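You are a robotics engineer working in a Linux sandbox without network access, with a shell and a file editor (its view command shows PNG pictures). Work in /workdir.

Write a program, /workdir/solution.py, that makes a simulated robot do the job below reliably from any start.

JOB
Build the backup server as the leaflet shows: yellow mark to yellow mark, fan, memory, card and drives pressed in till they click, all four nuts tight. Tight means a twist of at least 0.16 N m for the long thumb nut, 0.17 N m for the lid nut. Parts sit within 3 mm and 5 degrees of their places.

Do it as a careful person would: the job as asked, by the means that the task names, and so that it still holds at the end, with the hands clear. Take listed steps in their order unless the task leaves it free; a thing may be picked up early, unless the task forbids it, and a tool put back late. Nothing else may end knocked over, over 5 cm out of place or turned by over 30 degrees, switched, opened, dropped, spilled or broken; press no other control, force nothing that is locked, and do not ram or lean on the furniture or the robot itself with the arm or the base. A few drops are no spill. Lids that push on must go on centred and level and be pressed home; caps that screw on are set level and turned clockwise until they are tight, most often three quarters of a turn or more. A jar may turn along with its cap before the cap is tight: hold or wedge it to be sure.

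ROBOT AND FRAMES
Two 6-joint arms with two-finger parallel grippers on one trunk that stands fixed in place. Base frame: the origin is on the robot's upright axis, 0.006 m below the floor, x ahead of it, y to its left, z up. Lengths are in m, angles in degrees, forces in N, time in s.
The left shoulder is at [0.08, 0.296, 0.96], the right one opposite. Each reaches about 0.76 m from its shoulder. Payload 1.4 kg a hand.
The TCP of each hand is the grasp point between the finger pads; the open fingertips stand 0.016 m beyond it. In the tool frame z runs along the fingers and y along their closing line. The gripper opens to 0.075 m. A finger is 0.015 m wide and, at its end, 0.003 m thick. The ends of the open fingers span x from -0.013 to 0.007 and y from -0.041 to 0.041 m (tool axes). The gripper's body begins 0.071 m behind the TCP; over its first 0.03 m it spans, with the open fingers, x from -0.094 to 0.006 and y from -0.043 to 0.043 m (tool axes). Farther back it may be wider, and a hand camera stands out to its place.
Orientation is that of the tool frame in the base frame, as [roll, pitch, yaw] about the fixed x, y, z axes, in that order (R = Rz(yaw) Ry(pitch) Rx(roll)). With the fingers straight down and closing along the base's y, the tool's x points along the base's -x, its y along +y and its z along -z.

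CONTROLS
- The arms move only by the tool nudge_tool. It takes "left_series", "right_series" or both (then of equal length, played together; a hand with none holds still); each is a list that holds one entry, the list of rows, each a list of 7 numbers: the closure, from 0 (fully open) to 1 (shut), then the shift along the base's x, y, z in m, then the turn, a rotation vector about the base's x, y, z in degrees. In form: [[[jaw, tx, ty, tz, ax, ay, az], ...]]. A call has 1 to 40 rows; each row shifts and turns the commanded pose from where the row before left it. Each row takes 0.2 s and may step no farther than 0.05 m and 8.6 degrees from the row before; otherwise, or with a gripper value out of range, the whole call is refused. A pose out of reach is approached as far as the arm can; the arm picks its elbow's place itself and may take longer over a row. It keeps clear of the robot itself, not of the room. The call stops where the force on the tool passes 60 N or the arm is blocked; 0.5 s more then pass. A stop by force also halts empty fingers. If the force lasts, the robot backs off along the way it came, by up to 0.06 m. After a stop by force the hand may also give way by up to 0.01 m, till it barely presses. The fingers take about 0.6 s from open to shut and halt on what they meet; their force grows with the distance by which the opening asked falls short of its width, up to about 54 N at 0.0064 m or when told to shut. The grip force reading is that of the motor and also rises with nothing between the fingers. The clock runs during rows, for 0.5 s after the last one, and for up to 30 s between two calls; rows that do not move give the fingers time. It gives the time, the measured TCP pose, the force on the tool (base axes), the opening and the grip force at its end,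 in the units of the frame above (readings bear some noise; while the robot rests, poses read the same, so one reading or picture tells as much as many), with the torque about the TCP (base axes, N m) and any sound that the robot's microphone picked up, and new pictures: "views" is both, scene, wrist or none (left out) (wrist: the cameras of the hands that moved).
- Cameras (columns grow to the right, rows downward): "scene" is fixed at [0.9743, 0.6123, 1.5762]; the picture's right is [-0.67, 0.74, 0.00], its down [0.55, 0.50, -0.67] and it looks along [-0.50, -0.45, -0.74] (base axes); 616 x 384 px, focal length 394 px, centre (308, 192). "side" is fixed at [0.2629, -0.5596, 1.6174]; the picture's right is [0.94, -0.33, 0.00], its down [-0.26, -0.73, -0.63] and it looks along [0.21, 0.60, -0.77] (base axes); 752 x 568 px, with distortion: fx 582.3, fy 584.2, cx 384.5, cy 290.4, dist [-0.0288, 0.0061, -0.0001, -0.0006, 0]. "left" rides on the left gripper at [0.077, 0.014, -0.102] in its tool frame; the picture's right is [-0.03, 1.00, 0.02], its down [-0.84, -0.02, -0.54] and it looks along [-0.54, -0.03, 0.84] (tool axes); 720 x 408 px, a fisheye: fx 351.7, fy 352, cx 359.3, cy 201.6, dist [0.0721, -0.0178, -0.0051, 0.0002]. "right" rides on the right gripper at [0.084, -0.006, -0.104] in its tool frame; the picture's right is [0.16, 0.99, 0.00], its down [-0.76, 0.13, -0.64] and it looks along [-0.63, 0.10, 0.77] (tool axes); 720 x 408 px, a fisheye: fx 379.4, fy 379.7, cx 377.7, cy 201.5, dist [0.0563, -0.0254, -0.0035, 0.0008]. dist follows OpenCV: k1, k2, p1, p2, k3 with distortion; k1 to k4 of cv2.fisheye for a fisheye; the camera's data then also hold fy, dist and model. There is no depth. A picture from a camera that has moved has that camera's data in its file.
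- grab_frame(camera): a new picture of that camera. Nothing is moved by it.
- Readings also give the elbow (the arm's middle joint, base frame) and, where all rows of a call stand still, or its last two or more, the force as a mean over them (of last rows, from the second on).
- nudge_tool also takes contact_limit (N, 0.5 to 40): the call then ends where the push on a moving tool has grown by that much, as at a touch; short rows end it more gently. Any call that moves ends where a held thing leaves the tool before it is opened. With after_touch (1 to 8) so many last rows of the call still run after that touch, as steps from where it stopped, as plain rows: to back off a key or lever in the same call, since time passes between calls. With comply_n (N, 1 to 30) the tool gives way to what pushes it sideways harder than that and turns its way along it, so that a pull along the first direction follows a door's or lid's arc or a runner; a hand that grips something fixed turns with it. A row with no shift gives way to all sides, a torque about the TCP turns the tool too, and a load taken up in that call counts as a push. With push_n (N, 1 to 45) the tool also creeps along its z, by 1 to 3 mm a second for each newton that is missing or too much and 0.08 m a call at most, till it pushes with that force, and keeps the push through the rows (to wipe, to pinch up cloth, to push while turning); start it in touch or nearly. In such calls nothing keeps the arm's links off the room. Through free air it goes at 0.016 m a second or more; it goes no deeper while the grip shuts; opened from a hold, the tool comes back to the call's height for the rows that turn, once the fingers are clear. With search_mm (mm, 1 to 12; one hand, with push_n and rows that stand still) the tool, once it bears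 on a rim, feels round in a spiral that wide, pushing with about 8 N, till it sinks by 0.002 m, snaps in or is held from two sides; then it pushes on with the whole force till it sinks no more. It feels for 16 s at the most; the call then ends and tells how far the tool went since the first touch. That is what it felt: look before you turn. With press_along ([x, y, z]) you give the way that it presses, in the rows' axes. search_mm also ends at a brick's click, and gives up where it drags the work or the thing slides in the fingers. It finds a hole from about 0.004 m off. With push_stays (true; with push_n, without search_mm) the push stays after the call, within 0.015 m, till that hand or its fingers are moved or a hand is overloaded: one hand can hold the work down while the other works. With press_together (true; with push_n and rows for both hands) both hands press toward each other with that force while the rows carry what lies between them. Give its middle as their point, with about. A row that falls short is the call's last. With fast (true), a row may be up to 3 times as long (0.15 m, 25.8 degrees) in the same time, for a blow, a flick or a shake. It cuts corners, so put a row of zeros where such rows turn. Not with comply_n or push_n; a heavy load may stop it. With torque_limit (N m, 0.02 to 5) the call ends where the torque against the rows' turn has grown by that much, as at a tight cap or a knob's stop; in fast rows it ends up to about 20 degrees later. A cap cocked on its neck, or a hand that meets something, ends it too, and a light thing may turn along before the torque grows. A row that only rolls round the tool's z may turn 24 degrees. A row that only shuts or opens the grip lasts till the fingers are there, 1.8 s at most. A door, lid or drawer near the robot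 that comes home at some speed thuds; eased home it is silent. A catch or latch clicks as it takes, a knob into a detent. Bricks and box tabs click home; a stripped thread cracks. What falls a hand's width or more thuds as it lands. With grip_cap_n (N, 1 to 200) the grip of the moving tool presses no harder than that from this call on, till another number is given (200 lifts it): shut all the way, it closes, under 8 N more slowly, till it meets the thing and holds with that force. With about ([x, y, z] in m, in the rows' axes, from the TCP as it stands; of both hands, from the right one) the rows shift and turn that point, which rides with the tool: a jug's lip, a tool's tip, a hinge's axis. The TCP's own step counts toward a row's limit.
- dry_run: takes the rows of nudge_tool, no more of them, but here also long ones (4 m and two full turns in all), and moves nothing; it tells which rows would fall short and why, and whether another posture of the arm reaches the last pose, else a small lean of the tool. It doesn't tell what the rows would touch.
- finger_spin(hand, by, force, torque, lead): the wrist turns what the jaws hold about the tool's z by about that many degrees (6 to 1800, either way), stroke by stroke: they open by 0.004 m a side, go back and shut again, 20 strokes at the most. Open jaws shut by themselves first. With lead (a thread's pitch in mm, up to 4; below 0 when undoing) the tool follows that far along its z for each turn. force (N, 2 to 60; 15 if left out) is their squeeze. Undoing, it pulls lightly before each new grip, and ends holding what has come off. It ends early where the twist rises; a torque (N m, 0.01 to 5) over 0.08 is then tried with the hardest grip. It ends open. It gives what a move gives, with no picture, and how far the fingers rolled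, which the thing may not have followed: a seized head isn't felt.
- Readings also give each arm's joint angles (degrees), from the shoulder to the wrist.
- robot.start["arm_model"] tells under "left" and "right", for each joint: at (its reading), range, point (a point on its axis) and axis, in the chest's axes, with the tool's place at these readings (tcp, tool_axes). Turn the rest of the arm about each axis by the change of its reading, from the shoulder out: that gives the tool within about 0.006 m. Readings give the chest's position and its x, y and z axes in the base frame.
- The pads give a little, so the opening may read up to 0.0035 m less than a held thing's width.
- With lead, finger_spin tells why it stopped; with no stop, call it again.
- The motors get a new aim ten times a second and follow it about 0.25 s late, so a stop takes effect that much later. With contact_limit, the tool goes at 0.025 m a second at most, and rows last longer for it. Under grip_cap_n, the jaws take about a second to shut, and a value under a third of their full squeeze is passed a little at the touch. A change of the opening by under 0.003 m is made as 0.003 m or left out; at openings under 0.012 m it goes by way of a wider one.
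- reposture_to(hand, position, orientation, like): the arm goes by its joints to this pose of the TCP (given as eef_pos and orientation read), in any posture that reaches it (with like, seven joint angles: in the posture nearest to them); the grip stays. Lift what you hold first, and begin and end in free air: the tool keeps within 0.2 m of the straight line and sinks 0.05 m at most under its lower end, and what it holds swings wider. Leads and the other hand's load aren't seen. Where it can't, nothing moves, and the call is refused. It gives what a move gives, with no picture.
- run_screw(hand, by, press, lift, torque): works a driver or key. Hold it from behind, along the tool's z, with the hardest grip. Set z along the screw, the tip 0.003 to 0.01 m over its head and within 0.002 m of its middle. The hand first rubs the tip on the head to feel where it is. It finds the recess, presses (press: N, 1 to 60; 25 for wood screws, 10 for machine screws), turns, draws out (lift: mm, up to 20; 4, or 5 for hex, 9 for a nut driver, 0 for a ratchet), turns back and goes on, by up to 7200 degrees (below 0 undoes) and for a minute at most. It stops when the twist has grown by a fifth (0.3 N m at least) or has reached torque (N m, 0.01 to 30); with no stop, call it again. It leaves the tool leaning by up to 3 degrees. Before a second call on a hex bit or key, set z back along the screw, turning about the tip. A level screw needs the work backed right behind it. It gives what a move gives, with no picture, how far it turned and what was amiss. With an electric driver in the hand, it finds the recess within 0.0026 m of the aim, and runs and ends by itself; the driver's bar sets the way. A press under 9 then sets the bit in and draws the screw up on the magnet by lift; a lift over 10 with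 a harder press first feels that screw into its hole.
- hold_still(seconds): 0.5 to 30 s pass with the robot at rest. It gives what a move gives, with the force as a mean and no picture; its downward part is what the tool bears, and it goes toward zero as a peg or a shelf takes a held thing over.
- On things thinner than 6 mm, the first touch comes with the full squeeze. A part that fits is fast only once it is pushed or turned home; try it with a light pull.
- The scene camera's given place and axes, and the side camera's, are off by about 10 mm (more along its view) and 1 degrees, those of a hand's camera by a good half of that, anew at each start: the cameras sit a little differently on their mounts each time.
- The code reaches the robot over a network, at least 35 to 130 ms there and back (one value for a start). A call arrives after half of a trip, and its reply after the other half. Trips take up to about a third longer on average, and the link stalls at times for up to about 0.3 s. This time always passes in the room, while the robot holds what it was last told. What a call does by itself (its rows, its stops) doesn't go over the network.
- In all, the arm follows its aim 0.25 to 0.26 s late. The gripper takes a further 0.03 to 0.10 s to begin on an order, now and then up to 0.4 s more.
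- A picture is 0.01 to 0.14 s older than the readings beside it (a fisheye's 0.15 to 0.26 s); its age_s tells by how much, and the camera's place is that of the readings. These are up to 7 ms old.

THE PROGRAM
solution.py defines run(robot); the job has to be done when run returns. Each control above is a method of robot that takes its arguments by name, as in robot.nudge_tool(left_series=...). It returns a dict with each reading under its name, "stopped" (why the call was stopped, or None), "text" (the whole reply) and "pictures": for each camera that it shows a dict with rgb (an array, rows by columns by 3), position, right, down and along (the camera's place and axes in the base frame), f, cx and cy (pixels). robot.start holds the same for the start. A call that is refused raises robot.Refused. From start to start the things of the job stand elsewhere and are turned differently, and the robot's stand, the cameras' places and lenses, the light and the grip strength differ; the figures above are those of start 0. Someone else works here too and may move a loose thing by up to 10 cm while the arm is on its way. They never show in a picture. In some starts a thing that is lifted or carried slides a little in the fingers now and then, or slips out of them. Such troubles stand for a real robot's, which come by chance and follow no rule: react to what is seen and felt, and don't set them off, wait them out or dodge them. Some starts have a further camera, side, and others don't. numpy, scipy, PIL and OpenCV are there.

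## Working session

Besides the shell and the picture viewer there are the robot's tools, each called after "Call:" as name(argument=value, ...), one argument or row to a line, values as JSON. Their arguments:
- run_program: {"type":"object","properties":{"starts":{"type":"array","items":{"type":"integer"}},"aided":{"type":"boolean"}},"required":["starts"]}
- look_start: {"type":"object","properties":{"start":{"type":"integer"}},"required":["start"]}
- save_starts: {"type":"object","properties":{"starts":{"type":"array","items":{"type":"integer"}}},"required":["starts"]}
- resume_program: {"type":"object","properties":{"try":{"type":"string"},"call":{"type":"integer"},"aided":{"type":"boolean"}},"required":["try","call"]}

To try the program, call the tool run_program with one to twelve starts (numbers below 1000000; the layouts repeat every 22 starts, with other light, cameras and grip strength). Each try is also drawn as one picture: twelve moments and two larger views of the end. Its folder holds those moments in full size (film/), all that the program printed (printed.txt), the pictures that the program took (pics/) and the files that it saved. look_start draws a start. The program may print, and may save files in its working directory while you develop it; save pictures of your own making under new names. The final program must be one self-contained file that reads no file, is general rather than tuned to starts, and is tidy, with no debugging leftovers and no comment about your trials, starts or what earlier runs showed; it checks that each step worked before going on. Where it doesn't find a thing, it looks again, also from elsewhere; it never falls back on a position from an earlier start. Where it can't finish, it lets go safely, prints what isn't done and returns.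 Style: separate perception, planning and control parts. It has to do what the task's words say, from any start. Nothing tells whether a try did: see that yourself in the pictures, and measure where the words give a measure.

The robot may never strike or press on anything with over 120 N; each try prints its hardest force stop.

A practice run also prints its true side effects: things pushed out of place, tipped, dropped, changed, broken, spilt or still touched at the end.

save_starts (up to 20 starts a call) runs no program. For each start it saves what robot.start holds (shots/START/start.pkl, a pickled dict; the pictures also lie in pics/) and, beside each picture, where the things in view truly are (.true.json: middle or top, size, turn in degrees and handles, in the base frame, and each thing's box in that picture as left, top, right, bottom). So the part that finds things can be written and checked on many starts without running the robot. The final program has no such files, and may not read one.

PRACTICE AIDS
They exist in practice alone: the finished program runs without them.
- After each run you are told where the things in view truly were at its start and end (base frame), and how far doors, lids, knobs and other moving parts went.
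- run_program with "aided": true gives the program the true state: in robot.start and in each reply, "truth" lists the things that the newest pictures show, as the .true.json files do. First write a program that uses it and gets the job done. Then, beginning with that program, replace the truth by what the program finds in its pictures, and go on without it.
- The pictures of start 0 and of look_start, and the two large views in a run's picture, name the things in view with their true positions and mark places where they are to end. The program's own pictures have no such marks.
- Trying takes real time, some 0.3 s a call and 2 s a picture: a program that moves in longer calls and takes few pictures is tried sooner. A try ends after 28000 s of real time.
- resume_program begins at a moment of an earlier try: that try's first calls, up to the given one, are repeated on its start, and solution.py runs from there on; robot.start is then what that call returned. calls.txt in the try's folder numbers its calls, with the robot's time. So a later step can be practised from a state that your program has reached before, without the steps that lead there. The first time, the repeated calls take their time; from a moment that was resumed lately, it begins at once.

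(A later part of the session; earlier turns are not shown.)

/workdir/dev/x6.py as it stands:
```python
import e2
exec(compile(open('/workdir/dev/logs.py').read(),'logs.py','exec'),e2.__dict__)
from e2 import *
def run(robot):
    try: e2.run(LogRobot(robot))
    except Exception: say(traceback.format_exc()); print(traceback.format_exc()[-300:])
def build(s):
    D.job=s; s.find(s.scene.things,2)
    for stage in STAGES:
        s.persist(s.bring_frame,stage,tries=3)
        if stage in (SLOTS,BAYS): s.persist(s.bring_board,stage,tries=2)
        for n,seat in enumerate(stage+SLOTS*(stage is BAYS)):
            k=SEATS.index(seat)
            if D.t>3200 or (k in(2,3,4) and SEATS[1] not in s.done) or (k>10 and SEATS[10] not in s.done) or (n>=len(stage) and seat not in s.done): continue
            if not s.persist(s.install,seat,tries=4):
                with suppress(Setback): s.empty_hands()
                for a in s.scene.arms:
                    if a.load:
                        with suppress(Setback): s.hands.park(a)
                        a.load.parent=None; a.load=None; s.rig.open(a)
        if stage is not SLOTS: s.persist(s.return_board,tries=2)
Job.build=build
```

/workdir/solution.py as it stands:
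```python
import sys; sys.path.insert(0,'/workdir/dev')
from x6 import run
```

Call:
run_program(
  starts=[202,203,204,205,206,207,208,209,210,211,212],
  aided=true,
)

```text
start 202: the program ran to its end; ended at 2990 s after 1815 calls; force stops 0; side effects: none; picture: runs/031_start202/film.png
truly, at the start (base frame, m): server frame middle [0.558, 0.068, 0.803], turned -71.0 degrees; processor middle [0.445, -0.148, 0.766], turned 151.0 degrees; heat sink middle [0.489, -0.395, 0.76], turned 175.0 degrees; server lid middle [0.483, 0.402, 0.771], turned 34.0 degrees; long thumb nut middle [0.5, -0.33, 0.777], turned -113.0 degrees; long thumb nut middle [0.594, -0.317, 0.764], turned 1.0 degrees; processor fan middle [0.427, -0.28, 0.763], turned 129.0 degrees; memory module middle [0.502, -0.218, 0.772], turned -95.0 degrees; memory module middle [0.548, -0.195, 0.772], turned -94.0 degrees; network card middle [0.589, -0.197, 0.783], turned 176.0 degrees; backup drive middle [0.631, -0.2, 0.791], turned -4.0 degrees; backup drive middle [0.673, -0.203, 0.791], turned -4.0 degrees; lid nut middle [0.384, 0.122, 0.756], turned -165.0 degrees; lid nut middle [0.339, 0.068, 0.756], turned 5.0 degrees; lid board middle [0.498, 0.358, 0.752], turned -78.0 degrees; server parts board middle [0.547, -0.23, 0.762], turned -94.0 degrees
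truly, at the end (base frame, m): server frame middle [0.422, 0.036, 0.803], turned -87.0 degrees; processor middle [0.421, 0.057, 0.768], turned -87.0 degrees; heat sink middle [0.422, 0.055, 0.782], turned -87.0 degrees; server lid middle [0.422, 0.036, 0.859], turned -88.0 degrees; long thumb nut middle [0.423, 0.012, 0.795], turned -77.0 degrees; long thumb nut middle [0.419, 0.1, 0.795], turned 78.0 degrees; processor fan middle [0.422, 0.055, 0.799], turned -87.0 degrees; memory module middle [0.359, 0.053, 0.778], turned -87.0 degrees; memory module middle [0.481, 0.059, 0.779], turned -87.0 degrees; network card middle [0.417, 0.139, 0.789], turned -87.0 degrees; backup drive middle [0.425, -0.036, 0.795], turned 93.0 degrees; backup drive middle [0.427, -0.066, 0.795], turned -87.0 degrees; lid nut middle [0.328, 0.152, 0.856], turned -113.0 degrees; lid nut middle [0.516, -0.08, 0.856], turned -128.0 degrees; lid board middle [0.498, 0.358, 0.752], turned -78.0 degrees; door lever middle [0.071, 0.782, 1.028], turned to -0.0 degrees (shut 0.0, open 40.0)
truly, parts that move: door lever turns from 0 (shut) to 40 (open) degrees: -0 at the start, -0 to -0 on the way, -0 at the end
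The server is built.

start 203: the program ran to its end; ended at 2407 s after 1493 calls; force stops 0; side effects: none; picture: runs/031_start203/film.png
truly, at the start (base frame, m): server frame middle [0.523, 0.132, 0.797], turned -19.0 degrees; processor middle [0.414, -0.086, 0.759], turned 139.0 degrees; heat sink middle [0.707, -0.268, 0.753], turned 61.0 degrees; server lid middle [0.574, 0.38, 0.765], turned 165.0 degrees; long thumb nut middle [0.448, -0.247, 0.757], turned -2.0 degrees; long thumb nut middle [0.546, -0.275, 0.757], turned -8.0 degrees; processor fan middle [0.612, -0.321, 0.757], turned 11.0 degrees; memory module middle [0.473, -0.142, 0.766], turned -101.0 degrees; memory module middle [0.512, -0.149, 0.766], turned -101.0 degrees; network card middle [0.542, -0.185, 0.758], turned -137.0 degrees; backup drive middle [0.596, -0.165, 0.784], turned -11.0 degrees; backup drive middle [0.657, -0.16, 0.784], turned -9.0 degrees; lid nut middle [0.358, 0.297, 0.749], turned -99.0 degrees; lid nut middle [0.357, 0.247, 0.749], turned -160.0 degrees; lid board middle [0.554, 0.376, 0.745], turned -107.0 degrees; server parts board middle [0.508, -0.184, 0.755], turned -101.0 degrees
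truly, at the end (base frame, m): server frame middle [0.413, 0.124, 0.797], turned -92.0 degrees; processor middle [0.414, 0.145, 0.761], turned -92.0 degrees; heat sink middle [0.414, 0.144, 0.776], turned -92.0 degrees; server lid middle [0.413, 0.125, 0.853], turned 88.0 degrees; long thumb nut middle [0.412, 0.1, 0.788], turned 32.0 degrees; long thumb nut middle [0.415, 0.189, 0.789], turned -75.0 degrees; processor fan middle [0.414, 0.144, 0.792], turned -92.0 degrees; memory module middle [0.475, 0.143, 0.772], turned -92.0 degrees; memory module middle [0.353, 0.147, 0.772], turned -92.0 degrees; network card middle [0.417, 0.229, 0.783], turned -92.0 degrees; backup drive middle [0.411, 0.051, 0.789], turned -92.0 degrees; backup drive middle [0.41, 0.021, 0.789], turned -92.0 degrees; lid nut middle [0.328, 0.249, 0.85], turned 151.0 degrees; lid nut middle [0.498, 0.0, 0.85], turned -137.0 degrees; lid board middle [0.554, 0.376, 0.745], turned -107.0 degrees; server parts board middle [0.502, -0.181, 0.755], turned -101.0 degrees
The server is built.

start 204: the program ran to its end; ended at 1761 s after 984 calls; force stops 0; side effects: none; picture: runs/031_start204/film.png
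truly, at the start (base frame, m): server frame middle [0.431, 0.157, 0.79], turned -9.0 degrees; processor middle [0.361, -0.078, 0.754], turned -8.0 degrees; heat sink middle [0.272, -0.198, 0.754], turned -60.0 degrees; server lid middle [0.521, 0.471, 0.76], turned -176.0 degrees; long thumb nut middle [0.395, -0.26, 0.765], turned 125.0 degrees; long thumb nut middle [0.446, -0.247, 0.752], turned 5.0 degrees; processor fan middle [0.644, -0.195, 0.744], turned -125.0 degrees; memory module middle [0.415, -0.129, 0.76], turned -100.0 degrees; memory module middle [0.454, -0.135, 0.76], turned -100.0 degrees; network card middle [0.501, -0.14, 0.771], turned 175.0 degrees; backup drive middle [0.534, -0.15, 0.778], turned -10.0 degrees; backup drive middle [0.574, -0.157, 0.778], turned -10.0 degrees; lid nut middle [0.368, 0.499, 0.753], turned 29.0 degrees; lid nut middle [0.306, 0.39, 0.745], turned -35.0 degrees; server parts board middle [0.449, -0.169, 0.75], turned -100.0 degrees; lid board middle [0.506, 0.417, 0.741], turned -87.0 degrees
truly, at the end (base frame, m): server frame middle [0.39, 0.08, 0.79], turned -5.0 degrees; processor middle [0.371, 0.081, 0.756], turned -5.0 degrees; heat sink middle [0.372, 0.082, 0.77], turned -6.0 degrees; server lid middle [0.39, 0.079, 0.845], turned 175.0 degrees; long thumb nut middle [0.328, 0.085, 0.783], turned 58.0 degrees; processor fan middle [0.644, -0.195, 0.744], turned -125.0 degrees; memory module middle [0.376, 0.14, 0.766], turned -5.0 degrees; memory module middle [0.366, 0.023, 0.766], turned -5.0 degrees; network card middle [0.29, 0.088, 0.777], turned -5.0 degrees; backup drive middle [0.46, 0.074, 0.782], turned -5.0 degrees; backup drive middle [0.489, 0.071, 0.782], turned -5.0 degrees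; lid nut middle [0.514, 0.155, 0.841], turned -82.0 degrees; lid nut middle [0.267, 0.004, 0.841], turned -136.0 degrees; lid board middle [0.506, 0.417, 0.741], turned -87.0 degrees; server parts board middle [0.447, -0.169, 0.75], turned -100.0 degrees
Not done: processor fan.

start 205: the program ran to its end; ended at 1963 s after 1156 calls; force stops 0; side effects: none; picture: runs/031_start205/film.png
truly, at the start (base frame, m): server frame middle [0.571, -0.03, 0.795], turned -96.0 degrees; processor middle [0.372, -0.258, 0.756], turned 4.0 degrees; heat sink middle [0.349, -0.419, 0.758], turned -61.0 degrees; server lid middle [0.547, 0.249, 0.76], turned 161.0 degrees; long thumb nut middle [0.541, -0.416, 0.753], turned 103.0 degrees; long thumb nut middle [0.499, -0.418, 0.753], turned 149.0 degrees; processor fan middle [0.654, -0.47, 0.751], turned -108.0 degrees; memory module middle [0.443, -0.309, 0.762], turned -89.0 degrees; memory module middle [0.486, -0.308, 0.762], turned -89.0 degrees; network card middle [0.527, -0.307, 0.774], turned -179.0 degrees; backup drive middle [0.571, -0.307, 0.782], turned 1.0 degrees; backup drive middle [0.616, -0.306, 0.782], turned 1.0 degrees; lid nut middle [0.336, 0.304, 0.745], turned 49.0 degrees; lid nut middle [0.382, 0.01, 0.745], turned -136.0 degrees; server parts board middle [0.485, -0.345, 0.751], turned -89.0 degrees; lid board middle [0.513, 0.264, 0.74], turned -102.0 degrees
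truly, at the end (base frame, m): server frame middle [0.42, -0.059, 0.795], turned -91.0 degrees; processor middle [0.42, -0.037, 0.758], turned -91.0 degrees; heat sink middle [0.42, -0.039, 0.773], turned 89.0 degrees; server lid middle [0.421, -0.059, 0.854], turned 89.0 degrees; long thumb nut middle [0.419, -0.084, 0.786], turned 15.0 degrees; long thumb nut middle [0.422, 0.009, 0.787], turned 57.0 degrees; processor fan middle [0.42, -0.039, 0.79], turned -91.0 degrees; memory module middle [0.484, -0.039, 0.769], turned -91.0 degrees; memory module middle [0.357, -0.036, 0.769], turned -91.0 degrees; network card middle [0.423, 0.05, 0.78], turned -91.0 degrees; backup drive middle [0.418, -0.135, 0.786], turned 89.0 degrees; backup drive middle [0.417, -0.167, 0.786], turned -91.0 degrees; lid nut middle [0.33, 0.071, 0.85], turned 31.0 degrees; lid nut middle [0.51, -0.188, 0.85], turned -119.0 degrees; door lever middle [0.132, 0.729, 1.017], turned to -0.0 degrees (shut 0.0, open 40.0); server parts board middle [0.48, -0.339, 0.751], turned -90.0 degrees
truly, parts that move: door lever turns from 0 (shut) to 40 (open) degrees: -0 at the start, -0 to -0 on the way, -0 at the end
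The server is built.

start 206: the program ran to its end; ended at 2153 s after 1186 calls; force stops 0; side effects: none; picture: runs/031_start206/film.png
truly, at the start (base frame, m): server frame middle [0.573, 0.031, 0.788], turned 92.0 degrees; processor middle [0.413, -0.171, 0.75], turned -29.0 degrees; heat sink middle [0.36, -0.387, 0.749], turned -160.0 degrees; server lid middle [0.515, 0.296, 0.755], turned -178.0 degrees; long thumb nut middle [0.441, -0.352, 0.761], turned -92.0 degrees; long thumb nut middle [0.528, -0.323, 0.761], turned 12.0 degrees; processor fan middle [0.403, -0.258, 0.747], turned -73.0 degrees; memory module middle [0.475, -0.221, 0.756], turned -97.0 degrees; memory module middle [0.516, -0.226, 0.756], turned -97.0 degrees; network card middle [0.556, -0.23, 0.768], turned 173.0 degrees; backup drive middle [0.599, -0.237, 0.775], turned -7.0 degrees; backup drive middle [0.642, -0.242, 0.775], turned -7.0 degrees; lid nut middle [0.409, 0.101, 0.74], turned -36.0 degrees; lid nut middle [0.423, -0.062, 0.74], turned 116.0 degrees; lid board middle [0.498, 0.3, 0.735], turned -90.0 degrees; server parts board middle [0.51, -0.262, 0.745], turned -97.0 degrees
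truly, at the end (base frame, m): server frame middle [0.423, 0.029, 0.788], turned 93.0 degrees; processor middle [0.424, 0.008, 0.751], turned 93.0 degrees; heat sink middle [0.424, 0.009, 0.767], turned -86.0 degrees; server lid middle [0.423, 0.028, 0.846], turned 93.0 degrees; long thumb nut middle [0.426, -0.037, 0.78], turned 49.0 degrees; long thumb nut middle [0.421, 0.054, 0.779], turned -57.0 degrees; processor fan middle [0.424, 0.009, 0.783], turned -86.0 degrees; memory module middle [0.361, 0.005, 0.762], turned 93.0 degrees; memory module middle [0.486, 0.011, 0.762], turned 93.0 degrees; network card middle [0.428, -0.078, 0.774], turned 94.0 degrees; backup drive middle [0.419, 0.103, 0.78], turned 93.0 degrees; backup drive middle [0.417, 0.134, 0.78], turned -87.0 degrees; lid nut middle [0.52, -0.091, 0.842], turned -43.0 degrees; lid nut middle [0.325, 0.148, 0.842], turned -82.0 degrees; door lever middle [0.064, 0.745, 1.011], turned to -0.0 degrees (shut 0.0, open 40.0); lid board middle [0.498, 0.3, 0.735], turned -90.0 degrees
truly, parts that move: door lever turns from 0 (shut) to 40 (open) degrees: -0 at the start, -0 to -0 on the way, -0 at the end
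The server is built.

start 207: the program ran to its end; ended at 1823 s after 1086 calls; force stops 1, the hardest at 60 N; side effects: none; picture: runs/031_start207/film.png
truly, at the start (base frame, m): server frame middle [0.552, -0.025, 0.792], turned 95.0 degrees; processor middle [0.395, -0.219, 0.758], turned 26.0 degrees; heat sink middle [0.407, -0.396, 0.76], turned 74.0 degrees; server lid middle [0.53, 0.28, 0.763], turned -7.0 degrees; long thumb nut middle [0.481, -0.358, 0.768], turned -72.0 degrees; long thumb nut middle [0.515, -0.378, 0.768], turned -165.0 degrees; processor fan middle [0.587, -0.453, 0.748], turned 73.0 degrees; memory module middle [0.462, -0.258, 0.764], turned -83.0 degrees; memory module middle [0.499, -0.253, 0.764], turned -83.0 degrees; network card middle [0.536, -0.248, 0.774], turned -173.0 degrees; backup drive middle [0.575, -0.244, 0.781], turned 7.0 degrees; backup drive middle [0.614, -0.239, 0.781], turned 7.0 degrees; lid nut middle [0.458, 0.119, 0.749], turned -180.0 degrees; lid nut middle [0.411, 0.131, 0.749], turned -82.0 degrees; server parts board middle [0.504, -0.285, 0.754], turned -83.0 degrees; lid board middle [0.517, 0.28, 0.745], turned -96.0 degrees
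truly, at the end (base frame, m): server frame middle [0.391, -0.038, 0.792], turned 96.0 degrees; processor middle [0.393, -0.056, 0.76], turned 96.0 degrees; heat sink middle [0.392, -0.055, 0.773], turned 96.0 degrees; server lid middle [0.391, -0.037, 0.844], turned -84.0 degrees; long thumb nut middle [0.389, -0.015, 0.785], turned 141.0 degrees; long thumb nut middle [0.397, -0.096, 0.785], turned 5.0 degrees; processor fan middle [0.392, -0.055, 0.788], turned -175.0 degrees; memory module middle [0.338, -0.061, 0.77], turned 95.0 degrees; memory module middle [0.448, -0.05, 0.77], turned 96.0 degrees; network card middle [0.4, -0.132, 0.78], turned 95.0 degrees; backup drive middle [0.384, 0.029, 0.785], turned 96.0 degrees; backup drive middle [0.382, 0.057, 0.785], turned 96.0 degrees; lid nut middle [0.299, 0.065, 0.841], turned 132.0 degrees; lid nut middle [0.483, -0.14, 0.841], turned 102.0 degrees; server parts board middle [0.502, -0.282, 0.754], turned -83.0 degrees; lid board middle [0.517, 0.28, 0.745], turned -96.0 degrees
truly, parts that move: door lever turns from 0 (shut) to 40 (open) degrees: -0 at the start, -0 to -0 on the way, -0 at the end
The server is built.

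start 208: the program ran to its end; ended at 2338 s after 1459 calls; force stops 0; side effects: none; picture: runs/031_start208/film.png
truly, at the start (base frame, m): server frame middle [0.525, 0.059, 0.805], turned 24.0 degrees; processor middle [0.427, -0.144, 0.768], turned -6.0 degrees; heat sink middle [0.4, -0.249, 0.77], turned 50.0 degrees; server lid middle [0.561, 0.344, 0.772], turned -178.0 degrees; long thumb nut middle [0.524, -0.31, 0.766], turned 84.0 degrees; long thumb nut middle [0.565, -0.297, 0.766], turned 85.0 degrees; processor fan middle [0.608, -0.374, 0.757], turned -2.0 degrees; memory module middle [0.493, -0.187, 0.774], turned -91.0 degrees; memory module middle [0.534, -0.188, 0.774], turned -91.0 degrees; network card middle [0.575, -0.187, 0.786], turned 179.0 degrees; backup drive middle [0.619, -0.189, 0.793], turned -1.0 degrees; backup drive middle [0.661, -0.19, 0.793], turned -1.0 degrees; lid nut middle [0.336, 0.146, 0.758], turned 72.0 degrees; lid nut middle [0.393, 0.371, 0.766], turned 21.0 degrees; lid board middle [0.537, 0.344, 0.753], turned -88.0 degrees; server parts board middle [0.535, -0.223, 0.764], turned -91.0 degrees
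truly, at the end (base frame, m): server frame middle [0.431, 0.042, 0.805], turned -92.0 degrees; processor middle [0.432, 0.062, 0.77], turned -92.0 degrees; heat sink middle [0.433, 0.061, 0.785], turned -92.0 degrees; server lid middle [0.431, 0.042, 0.862], turned 88.0 degrees; long thumb nut middle [0.431, 0.017, 0.797], turned -150.0 degrees; long thumb nut middle [0.433, 0.107, 0.798], turned 113.0 degrees; processor fan middle [0.433, 0.061, 0.801], turned -92.0 degrees; memory module middle [0.493, 0.06, 0.781], turned -92.0 degrees; memory module middle [0.371, 0.064, 0.781], turned -92.0 degrees; network card middle [0.435, 0.146, 0.792], turned -92.0 degrees; backup drive middle [0.429, -0.032, 0.797], turned -91.0 degrees; backup drive middle [0.428, -0.062, 0.797], turned 88.0 degrees; lid nut middle [0.517, -0.083, 0.859], turned 41.0 degrees; lid nut middle [0.346, 0.166, 0.859], turned -21.0 degrees; lid board middle [0.537, 0.345, 0.753], turned -88.0 degrees; door lever middle [0.11, 0.811, 1.03], turned to -0.0 degrees (shut 0.0, open 40.0)
truly, parts that move: door lever turns from 0 (shut) to 40 (open) degrees: -0 at the start, -0 to -0 on the way, -0 at the end
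The server is built.

start 209: the program ran to its end; ended at 2587 s after 1448 calls; force stops 0; side effects: none; picture: runs/031_start209/film.png
truly, at the start (base frame, m): server frame middle [0.539, -0.005, 0.801], turned -84.0 degrees; processor middle [0.417, -0.193, 0.766], turned -7.0 degrees; heat sink middle [0.557, -0.435, 0.76], turned 180.0 degrees; server lid middle [0.559, 0.246, 0.771], turned -173.0 degrees; long thumb nut middle [0.458, -0.366, 0.776], turned -62.0 degrees; long thumb nut middle [0.542, -0.348, 0.776], turned -150.0 degrees; processor fan middle [0.41, -0.434, 0.756], turned -93.0 degrees; memory module middle [0.477, -0.238, 0.772], turned -93.0 degrees; memory module middle [0.515, -0.24, 0.772], turned -93.0 degrees; network card middle [0.553, -0.241, 0.782], turned 177.0 degrees; backup drive middle [0.593, -0.245, 0.789], turned -3.0 degrees; backup drive middle [0.633, -0.247, 0.789], turned -3.0 degrees; lid nut middle [0.357, 0.135, 0.757], turned 153.0 degrees; lid nut middle [0.365, 0.268, 0.757], turned -61.0 degrees; lid board middle [0.546, 0.259, 0.752], turned -82.0 degrees; server parts board middle [0.514, -0.273, 0.762], turned -93.0 degrees
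truly, at the end (base frame, m): server frame middle [0.411, -0.013, 0.801], turned -89.0 degrees; processor middle [0.411, 0.006, 0.768], turned -89.0 degrees; heat sink middle [0.412, 0.005, 0.781], turned -89.0 degrees; server lid middle [0.412, -0.014, 0.854], turned 91.0 degrees; long thumb nut middle [0.412, -0.036, 0.793], turned 9.0 degrees; long thumb nut middle [0.41, 0.048, 0.794], turned -45.0 degrees; processor fan middle [0.412, 0.005, 0.797], turned 90.0 degrees; memory module middle [0.468, 0.007, 0.778], turned -89.0 degrees; memory module middle [0.354, 0.005, 0.778], turned -89.0 degrees; network card middle [0.409, 0.082, 0.788], turned -89.0 degrees; backup drive middle [0.413, -0.081, 0.793], turned -89.0 degrees; backup drive middle [0.413, -0.11, 0.793], turned 91.0 degrees; lid nut middle [0.497, -0.126, 0.851], turned -112.0 degrees; lid nut middle [0.326, 0.099, 0.851], turned -165.0 degrees; server parts board middle [0.515, -0.269, 0.762], turned -94.0 degrees; door lever middle [0.109, 0.776, 1.029], turned to -0.0 degrees (shut 0.0, open 40.0)
truly, parts that move: door lever turns from 0 (shut) to 40 (open) degrees: -0 at the start, -0 to -0 on the way, -0 at the end
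The server is built.

start 210: the program ran to its end; ended at 2823 s after 1643 calls; force stops 0; side effects: none; picture: runs/031_start210/film.png
truly, at the start (base frame, m): server frame middle [0.427, 0.16, 0.792], turned 169.0 degrees; processor middle [0.317, -0.071, 0.755], turned 160.0 degrees; heat sink middle [0.302, -0.233, 0.757], turned 69.0 degrees; server lid middle [0.482, 0.429, 0.76], turned 164.0 degrees; long thumb nut middle [0.404, -0.216, 0.766], turned -107.0 degrees; long thumb nut middle [0.479, -0.204, 0.766], turned -121.0 degrees; processor fan middle [0.406, -0.255, 0.752], turned 156.0 degrees; memory module middle [0.389, -0.108, 0.761], turned -80.0 degrees; memory module middle [0.429, -0.102, 0.761], turned -80.0 degrees; network card middle [0.469, -0.094, 0.772], turned -170.0 degrees; backup drive middle [0.511, -0.088, 0.78], turned 10.0 degrees; backup drive middle [0.553, -0.08, 0.78], turned 10.0 degrees; lid nut middle [0.304, 0.557, 0.747], turned 70.0 degrees; lid nut middle [0.264, 0.159, 0.745], turned 80.0 degrees; server parts board middle [0.436, -0.136, 0.75], turned -80.0 degrees; lid board middle [0.459, 0.436, 0.741], turned -106.0 degrees
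truly, at the end (base frame, m): server frame middle [0.402, 0.092, 0.792], turned -173.0 degrees; processor middle [0.375, -0.007, 0.749], turned -179.0 degrees; heat sink middle [0.421, 0.095, 0.771], turned 8.0 degrees; server lid middle [0.402, 0.093, 0.848], turned -173.0 degrees; long thumb nut middle [0.378, 0.089, 0.783], turned 137.0 degrees; long thumb nut middle [0.465, 0.101, 0.783], turned -143.0 degrees; processor fan middle [0.421, 0.095, 0.787], turned -172.0 degrees; memory module middle [0.429, 0.035, 0.767], turned -173.0 degrees; memory module middle [0.414, 0.155, 0.767], turned -173.0 degrees; network card middle [0.504, 0.106, 0.778], turned -172.0 degrees; backup drive middle [0.33, 0.083, 0.784], turned 8.0 degrees; backup drive middle [0.3, 0.079, 0.784], turned 8.0 degrees; lid nut middle [0.406, 0.31, 0.745], turned 101.0 degrees; lid nut middle [0.294, -0.011, 0.844], turned -168.0 degrees; lid board middle [0.459, 0.436, 0.741], turned -106.0 degrees; server parts board middle [0.434, -0.136, 0.75], turned -80.0 degrees
Not done: processor, lid nut.

start 211: the program ran to its end; ended at 2135 s after 1193 calls; force stops 0; side effects: none; picture: runs/031_start211/film.png
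truly, at the start (base frame, m): server frame middle [0.526, -0.003, 0.786], turned -85.0 degrees; processor middle [0.381, -0.213, 0.749], turned 157.0 degrees; heat sink middle [0.328, -0.385, 0.751], turned 9.0 degrees; server lid middle [0.524, 0.299, 0.753], turned 178.0 degrees; long thumb nut middle [0.429, -0.366, 0.76], turned 173.0 degrees; long thumb nut middle [0.527, -0.373, 0.747], turned 103.0 degrees; processor fan middle [0.744, -0.259, 0.738], turned -76.0 degrees; memory module middle [0.44, -0.266, 0.755], turned -95.0 degrees; memory module middle [0.481, -0.27, 0.755], turned -95.0 degrees; network card middle [0.527, -0.279, 0.766], turned -179.0 degrees; backup drive middle [0.562, -0.276, 0.774], turned -5.0 degrees; backup drive middle [0.604, -0.28, 0.774], turned -5.0 degrees; lid nut middle [0.39, 0.065, 0.739], turned 129.0 degrees; lid nut middle [0.29, 0.276, 0.739], turned -2.0 degrees; server parts board middle [0.476, -0.305, 0.745], turned -95.0 degrees; lid board middle [0.499, 0.3, 0.734], turned -92.0 degrees
truly, at the end (base frame, m): server frame middle [0.398, -0.022, 0.786], turned -84.0 degrees; processor middle [0.396, -0.002, 0.751], turned -84.0 degrees; heat sink middle [0.396, -0.003, 0.765], turned 96.0 degrees; server lid middle [0.399, -0.023, 0.842], turned 96.0 degrees; long thumb nut middle [0.4, -0.046, 0.778], turned 93.0 degrees; long thumb nut middle [0.391, 0.042, 0.778], turned -151.0 degrees; processor fan middle [0.396, -0.003, 0.782], turned 6.0 degrees; memory module middle [0.455, 0.004, 0.761], turned -84.0 degrees; memory module middle [0.335, -0.009, 0.762], turned -84.0 degrees; network card middle [0.387, 0.081, 0.772], turned -84.0 degrees; backup drive middle [0.405, -0.094, 0.778], turned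 -84.0 degrees; backup drive middle [0.409, -0.124, 0.778], turned 96.0 degrees; lid nut middle [0.499, -0.133, 0.839], turned -107.0 degrees; lid nut middle [0.297, 0.088, 0.839], turned 23.0 degrees; server parts board middle [0.475, -0.302, 0.745], turned -95.0 degrees; lid board middle [0.499, 0.3, 0.734], turned -92.0 degrees
truly, parts that move: door lever turns from 0 (shut) to 40 (open) degrees: -0 at the start, -0 to -0 on the way, -0 at the end
The server is built.

start 212: the program ran to its end; ended at 2328 s after 1245 calls; force stops 0; side effects: none; picture: runs/031_start212/film.png
truly, at the start (base frame, m): server frame middle [0.51, -0.17, 0.797], turned 135.0 degrees; processor middle [0.333, -0.232, 0.761], turned -50.0 degrees; heat sink middle [0.226, -0.497, 0.756], turned 142.0 degrees; server lid middle [0.736, 0.052, 0.766], turned 139.0 degrees; long thumb nut middle [0.254, -0.376, 0.759], turned 129.0 degrees; long thumb nut middle [0.306, -0.431, 0.772], turned 160.0 degrees; processor fan middle [0.561, -0.554, 0.751], turned -31.0 degrees; memory module middle [0.338, -0.313, 0.767], turned -140.0 degrees; memory module middle [0.363, -0.343, 0.767], turned -140.0 degrees; network card middle [0.371, -0.386, 0.778], turned -50.0 degrees; backup drive middle [0.414, -0.403, 0.785], turned -50.0 degrees; backup drive middle [0.44, -0.434, 0.785], turned -50.0 degrees; lid nut middle [0.5, 0.017, 0.752], turned 81.0 degrees; lid nut middle [0.79, 0.221, 0.752], turned -4.0 degrees; server parts board middle [0.337, -0.364, 0.757], turned -140.0 degrees
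truly, at the end (base frame, m): server frame middle [0.45, -0.16, 0.797], turned 127.0 degrees; processor middle [0.462, -0.175, 0.763], turned 127.0 degrees; heat sink middle [0.461, -0.175, 0.777], turned 127.0 degrees; server lid middle [0.449, -0.16, 0.851], turned 127.0 degrees; long thumb nut middle [0.487, -0.21, 0.789], turned -74.0 degrees; long thumb nut middle [0.436, -0.141, 0.789], turned -151.0 degrees; processor fan middle [0.461, -0.175, 0.793], turned 36.0 degrees; memory module middle [0.415, -0.21, 0.773], turned 127.0 degrees; memory module middle [0.508, -0.141, 0.774], turned 127.0 degrees; network card middle [0.51, -0.24, 0.784], turned 127.0 degrees; backup drive middle [0.391, -0.08, 0.789], turned -53.0 degrees; backup drive middle [0.408, -0.103, 0.789], turned -53.0 degrees; lid nut middle [0.312, -0.117, 0.848], turned -20.0 degrees; lid nut middle [0.784, 0.223, 0.754], turned 16.0 degrees; server parts board middle [0.335, -0.366, 0.757], turned -139.0 degrees
Not done: lid nut.
```

```bash
cd /workdir; ls; cat src/*.py > solution.py; python dev/lint.py; cd dev; cat dg.sh; sh dg.sh 031 204 210 212 | cut -c1-200 | head -150
```

```text
bench
dev
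ds
old
pics
runs
shots
solution.py
src
src_016
src_017
src_018
src_019
src_019b
src_020
src_021
src_022
src_024
src_028
src_031
start0
surv
tools
v
3482 lines; longest 144 ; >130: 20 >120: 95
unused ['run']
undefined []
handing_over {'widths'}
['    def open(self, arm, width=FULL_OPENING, tolerance=MM):', "                print(f'Setback: {setback}.')", '        print(f\'Not done: {", ".join(undone)}.\' if undone else \'The server is built.\')']
r=$1; shift
for s in "$@"; do echo "=== $s"; grep -E '^(\* (STEP|slid|survey)|!!)' ../runs/${r}_start$s/say.txt | sed -E 's/Setback: //; s/^\* STEP ([0-9]+).*/S\1/; s/ scale [0-9.]+//; s/^\* //; s/ off .*//; s/\[ +/[/g; s/  +/ /g; s/ the / /g' | cut -c1-75 | tr '\n' ';' ; echo; done
=== 204
survey #16;slid #47 frame [0.44 0.14 -10.8 ] [0.4 0.06 -4.8 ];S0;S1;S2;S3;!! REGRIP #271;!! #282 stopped in row 5 (right hand): arm was blocked.;S4;!! #437 processor fan is no longer where it was.;sur
=== 210
survey #16 nut:(4, 2, 85);slid #76 frame [0.42 0.16 168.49] [0.39 0.09 -173.51];S0;!! #93 stopped in row 8 (left hand): held thing left tool.;survey #116 proce:None;!! #116 no processor was within rea
=== 212
survey #16 board:(14, 0, 0) card:None;survey #34 board:(13, 0, 0);slid #67 frame [0.51 -0.16 135.92] [0.46 -0.15 129.92];S0;S1;S2;S3;!! REGRIP #354;!! #464 long thumb nut does not come over its seat.;
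```

```bash
cd /workdir/dev; sh dg.sh 031 204 210 212 | fold -w 2000; sh dg.sh 031 202 203 205 206 207 208 209 211
```

```text
=== 204
survey #16;slid #47 frame [0.44 0.14 -10.8 ] [0.4 0.06 -4.8 ];S0;S1;S2;S3;!! REGRIP #271;!! #282 stopped in row 5 (right hand): arm was blocked.;S4;!! #437 processor fan is no longer where it was.;survey #458;!! #461 processor fan is no longer where it was.;survey #480;!! #483 processor fan is no longer where it was.;survey #502;!! #505 processor fan is no longer where it was.;S5;S6;S7;S8;S9;S5;S6;S7;S10;S11;S12;!! #984 Not done: processor fan.;
=== 210
survey #16 nut:(4, 2, 85);slid #76 frame [0.42 0.16 168.49] [0.39 0.09 -173.51];S0;!! #93 stopped in row 8 (left hand): held thing left tool.;survey #116 proce:None;!! #116 no processor was within reach.;survey #134 proce:None;survey #152 proce:None;!! #152 no processor was within reach.;survey #170;!! #170 processor cannot be drawn within reach.;S1;S2;S3;S4;S5;S6;!! #700 memory module does not go into its slot.;!! #794 memory module does not go into its slot.;survey #815 board:(13, 0, 0) nut:(13, 1, 0);S7;S8;S9;S5;S6;S7;S10;S11;!! REGRIP #1186;S12;!! #1453 lid nut does not go into its seat.;!! #1613 lid nut does not go into its seat.;!! #1616 lid nut cannot be put out of way.;!! #1639 stopped in row 6 (left hand): held thing left tool.;!! #1643 Not done: processor, lid nut.;
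=== 212
survey #16 board:(14, 0, 0) card:None;survey #34 board:(13, 0, 0);slid #67 frame [0.51 -0.16 135.92] [0.46 -0.15 129.92];S0;S1;S2;S3;!! REGRIP #354;!! #464 long thumb nut does not come over its seat.;slid #532 frame [0.57 -0.25 130.16] [0.45 -0.14 130.16];S4;slid #737 board [0.34 -0.36 -139.17] [0.32 -0.42 -133.17];S5;S6;S7;S8;S9;S5;S6;S7;slid #992 board [0.32 -0.42 -132.93] [0.34 -0.36 -139.17];S10;!! #1030 server lid does not come over its seat.;S11;S12;!! #1154 no lid nut was within reach.;survey #1176 board:(17, 0, 0);!! #1187 lid nut has not followed fingertips.;survey #1207 nut:None;survey #1225 nut:None;!! #1225 no lid nut was within reach.;survey #1243 nut:None;!! #1243 no lid nut was within reach.;!! #1245 Not done: lid nut.;
=== 202
survey #16;slid #96 frame [0.55 0.06 -72.21] [0.42 0.04 -84.21];slid #126 frame [0.42 0.04 -82.77] [0.41 0.03 -88.77];S0;S1;S2;S3;S4;S5;S6;!! #732 memory module has been moved.;S7;!! #975 network card does not go into its slot.;!! #1112 network card does not go into its slot.;survey #1133;!! #1342 network card does not go into its slot.;slid #1437 board [0.54 -0.24 -93.8 ] [0.47 -0.32 -57.8 ];S8;S9;S5;S6;S7;slid #1567 board [0.47 -0.32 -57.85] [0.54 -0.24 -93.8 ];S10;S11;S12;!! #1815 The server is built.;
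=== 203
survey #16;slid #45 frame [0.51 0.15 -16.41] [0.43 0.08 -4.41];S0;S1;S2;S3;S4;slid #643 board [0.51 -0.17 -98.83] [0.41 -0.16 -98.83];S5;S6;S7;!! #768 stopped in row 8 (right hand): held thing left tool.;survey #791;slid #896 board [0.42 -0.15 -98.08] [0.51 -0.17 -98.83];slid #947 frame [0.43 0.08 -0.82] [0.46 0.13 -48.82];slid #975 frame [0.46 0.13 -47.13] [0.4 0.13 -89.13];slid #994 board [0.5 -0.16 -98.52] [0.38 -0.19 -98.52];S8;S9;S5;S6;S7;slid #1106 board [0.39 -0.19 -97.2 ] [0.51 -0.17 -98.83];S10;S11;S12;!! #1493 The server is built.;
=== 205
survey #16 board:(17, 0, 0) fan:None;survey #34 board:(18, 0, 0);slid #88 frame [0.56 -0.04 -96.46] [0.41 -0.07 -90.46];S0;S1;S2;S3;S4;!! #551 fingers have missed processor fan.;S5;S6;S7;slid #789 board [0.47 -0.35 -89.79] [0.42 -0.35 -89.79];S8;S9;S5;S6;S7;slid #924 board [0.42 -0.35 -89.52] [0.47 -0.35 -89.79];S10;S11;S12;!! #1156 The server is built.;
=== 206
survey #16;slid #99 frame [0.58 0.03 92.33] [0.43 0.03 92.33];S0;S1;S2;S3;S4;!! #467 processor fan has been moved.;S5;!! #566 memory module has not stayed in its seat.;S6;S7;slid #787 board [0.51 -0.26 -97.27] [0.43 -0.27 -97.27];S8;S9;S5;S6;S7;slid #950 board [0.44 -0.27 -96.62] [0.51 -0.26 -97.27];S10;S11;S12;!! #1186 The server is built.;
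=== 207
survey #16;slid #73 frame [0.55 -0.03 93.94] [0.39 -0.04 93.94];S0;S1;S2;S3;S4;S5;S6;S7;slid #706 board [0.5 -0.29 -84.35] [0.44 -0.3 -84.35];S8;S9;S5;S6;S7;slid #832 board [0.44 -0.3 -84.77] [0.5 -0.29 -84.35];S10;S11;S12;!! #1086 The server is built.;
=== 208
survey #16;slid #70 frame [0.53 0.08 26.13] [0.48 0.06 14.13];S0;S1;S2;!! REGRIP #209;!! #254 right arm cannot reach that far.;S3;S4;slid #752 board [0.55 -0.2 -88.73] [0.51 -0.25 -88.73];S5;S6;S7;slid #926 board [0.51 -0.25 -87.6 ] [0.55 -0.2 -88.73];slid #958 frame [0.47 0.05 11.9 ] [0.54 0.09 -42.1 ];slid #989 frame [0.55 0.1 -37.27] [0.5 0.09 -67.27];slid #1021 frame [0.49 0.08 -66.32] [0.43 0.05 -90.32];slid #1040 board [0.55 -0.2 -91.2 ] [0.43 -0.27 -91.2 ];S8;S9;S5;S6;S7;slid #1154 board [0.43 -0.27 -91.63] [0.55 -0.2 -88.73];S10;S11;S12;!! #1459 The server is built.;
=== 209
survey #16;slid #72 frame [0.53 -0. -83.38] [0.4 -0.01 -89.38];S0;S1;!! #153 stopped in row 7 (right hand): held thing left tool.;survey #174;!! #189 stopped in row 11 (right hand): held thing left tool.;survey #210 sink:None;survey #228 sink:(11, 95, 26);!! #231 heat sink is no longer where it was.;survey #249 sink:(5, 13, 26);S2;S3;S4;!! #661 processor fan is no longer where it was.;survey #682;!! #755 right arm cannot reach that far.;survey #788;S5;S6;S7;slid #1029 board [0.5 -0.27 -92.87] [0.43 -0.27 -92.87];S8;S9;S5;S6;S7;slid #1152 board [0.44 -0.27 -91.82] [0.5 -0.27 -92.87];S10;S11;S12;!! #1448 The server is built.;
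=== 211
survey #16;slid #73 frame [0.53 0. -84.37] [0.4 -0.02 -84.37];S0;S1;S2;S3;S4;!! #499 no processor fan was within reach.;survey #521;slid #542 board [0.48 -0.3 -94.17] [0.4 -0.31 -94.17];slid #638 board [0.4 -0.3 -92.44] [0.48 -0.3 -94.17];S5;S6;S7;slid #869 board [0.47 -0.3 -95.64] [0.43 -0.31 -95.64];S8;S9;S5;S6;S7;slid #967 board [0.44 -0.3 -94.08] [0.48 -0.3 -94.17];S10;S11;S12;!! #1193 The server is built.;
```

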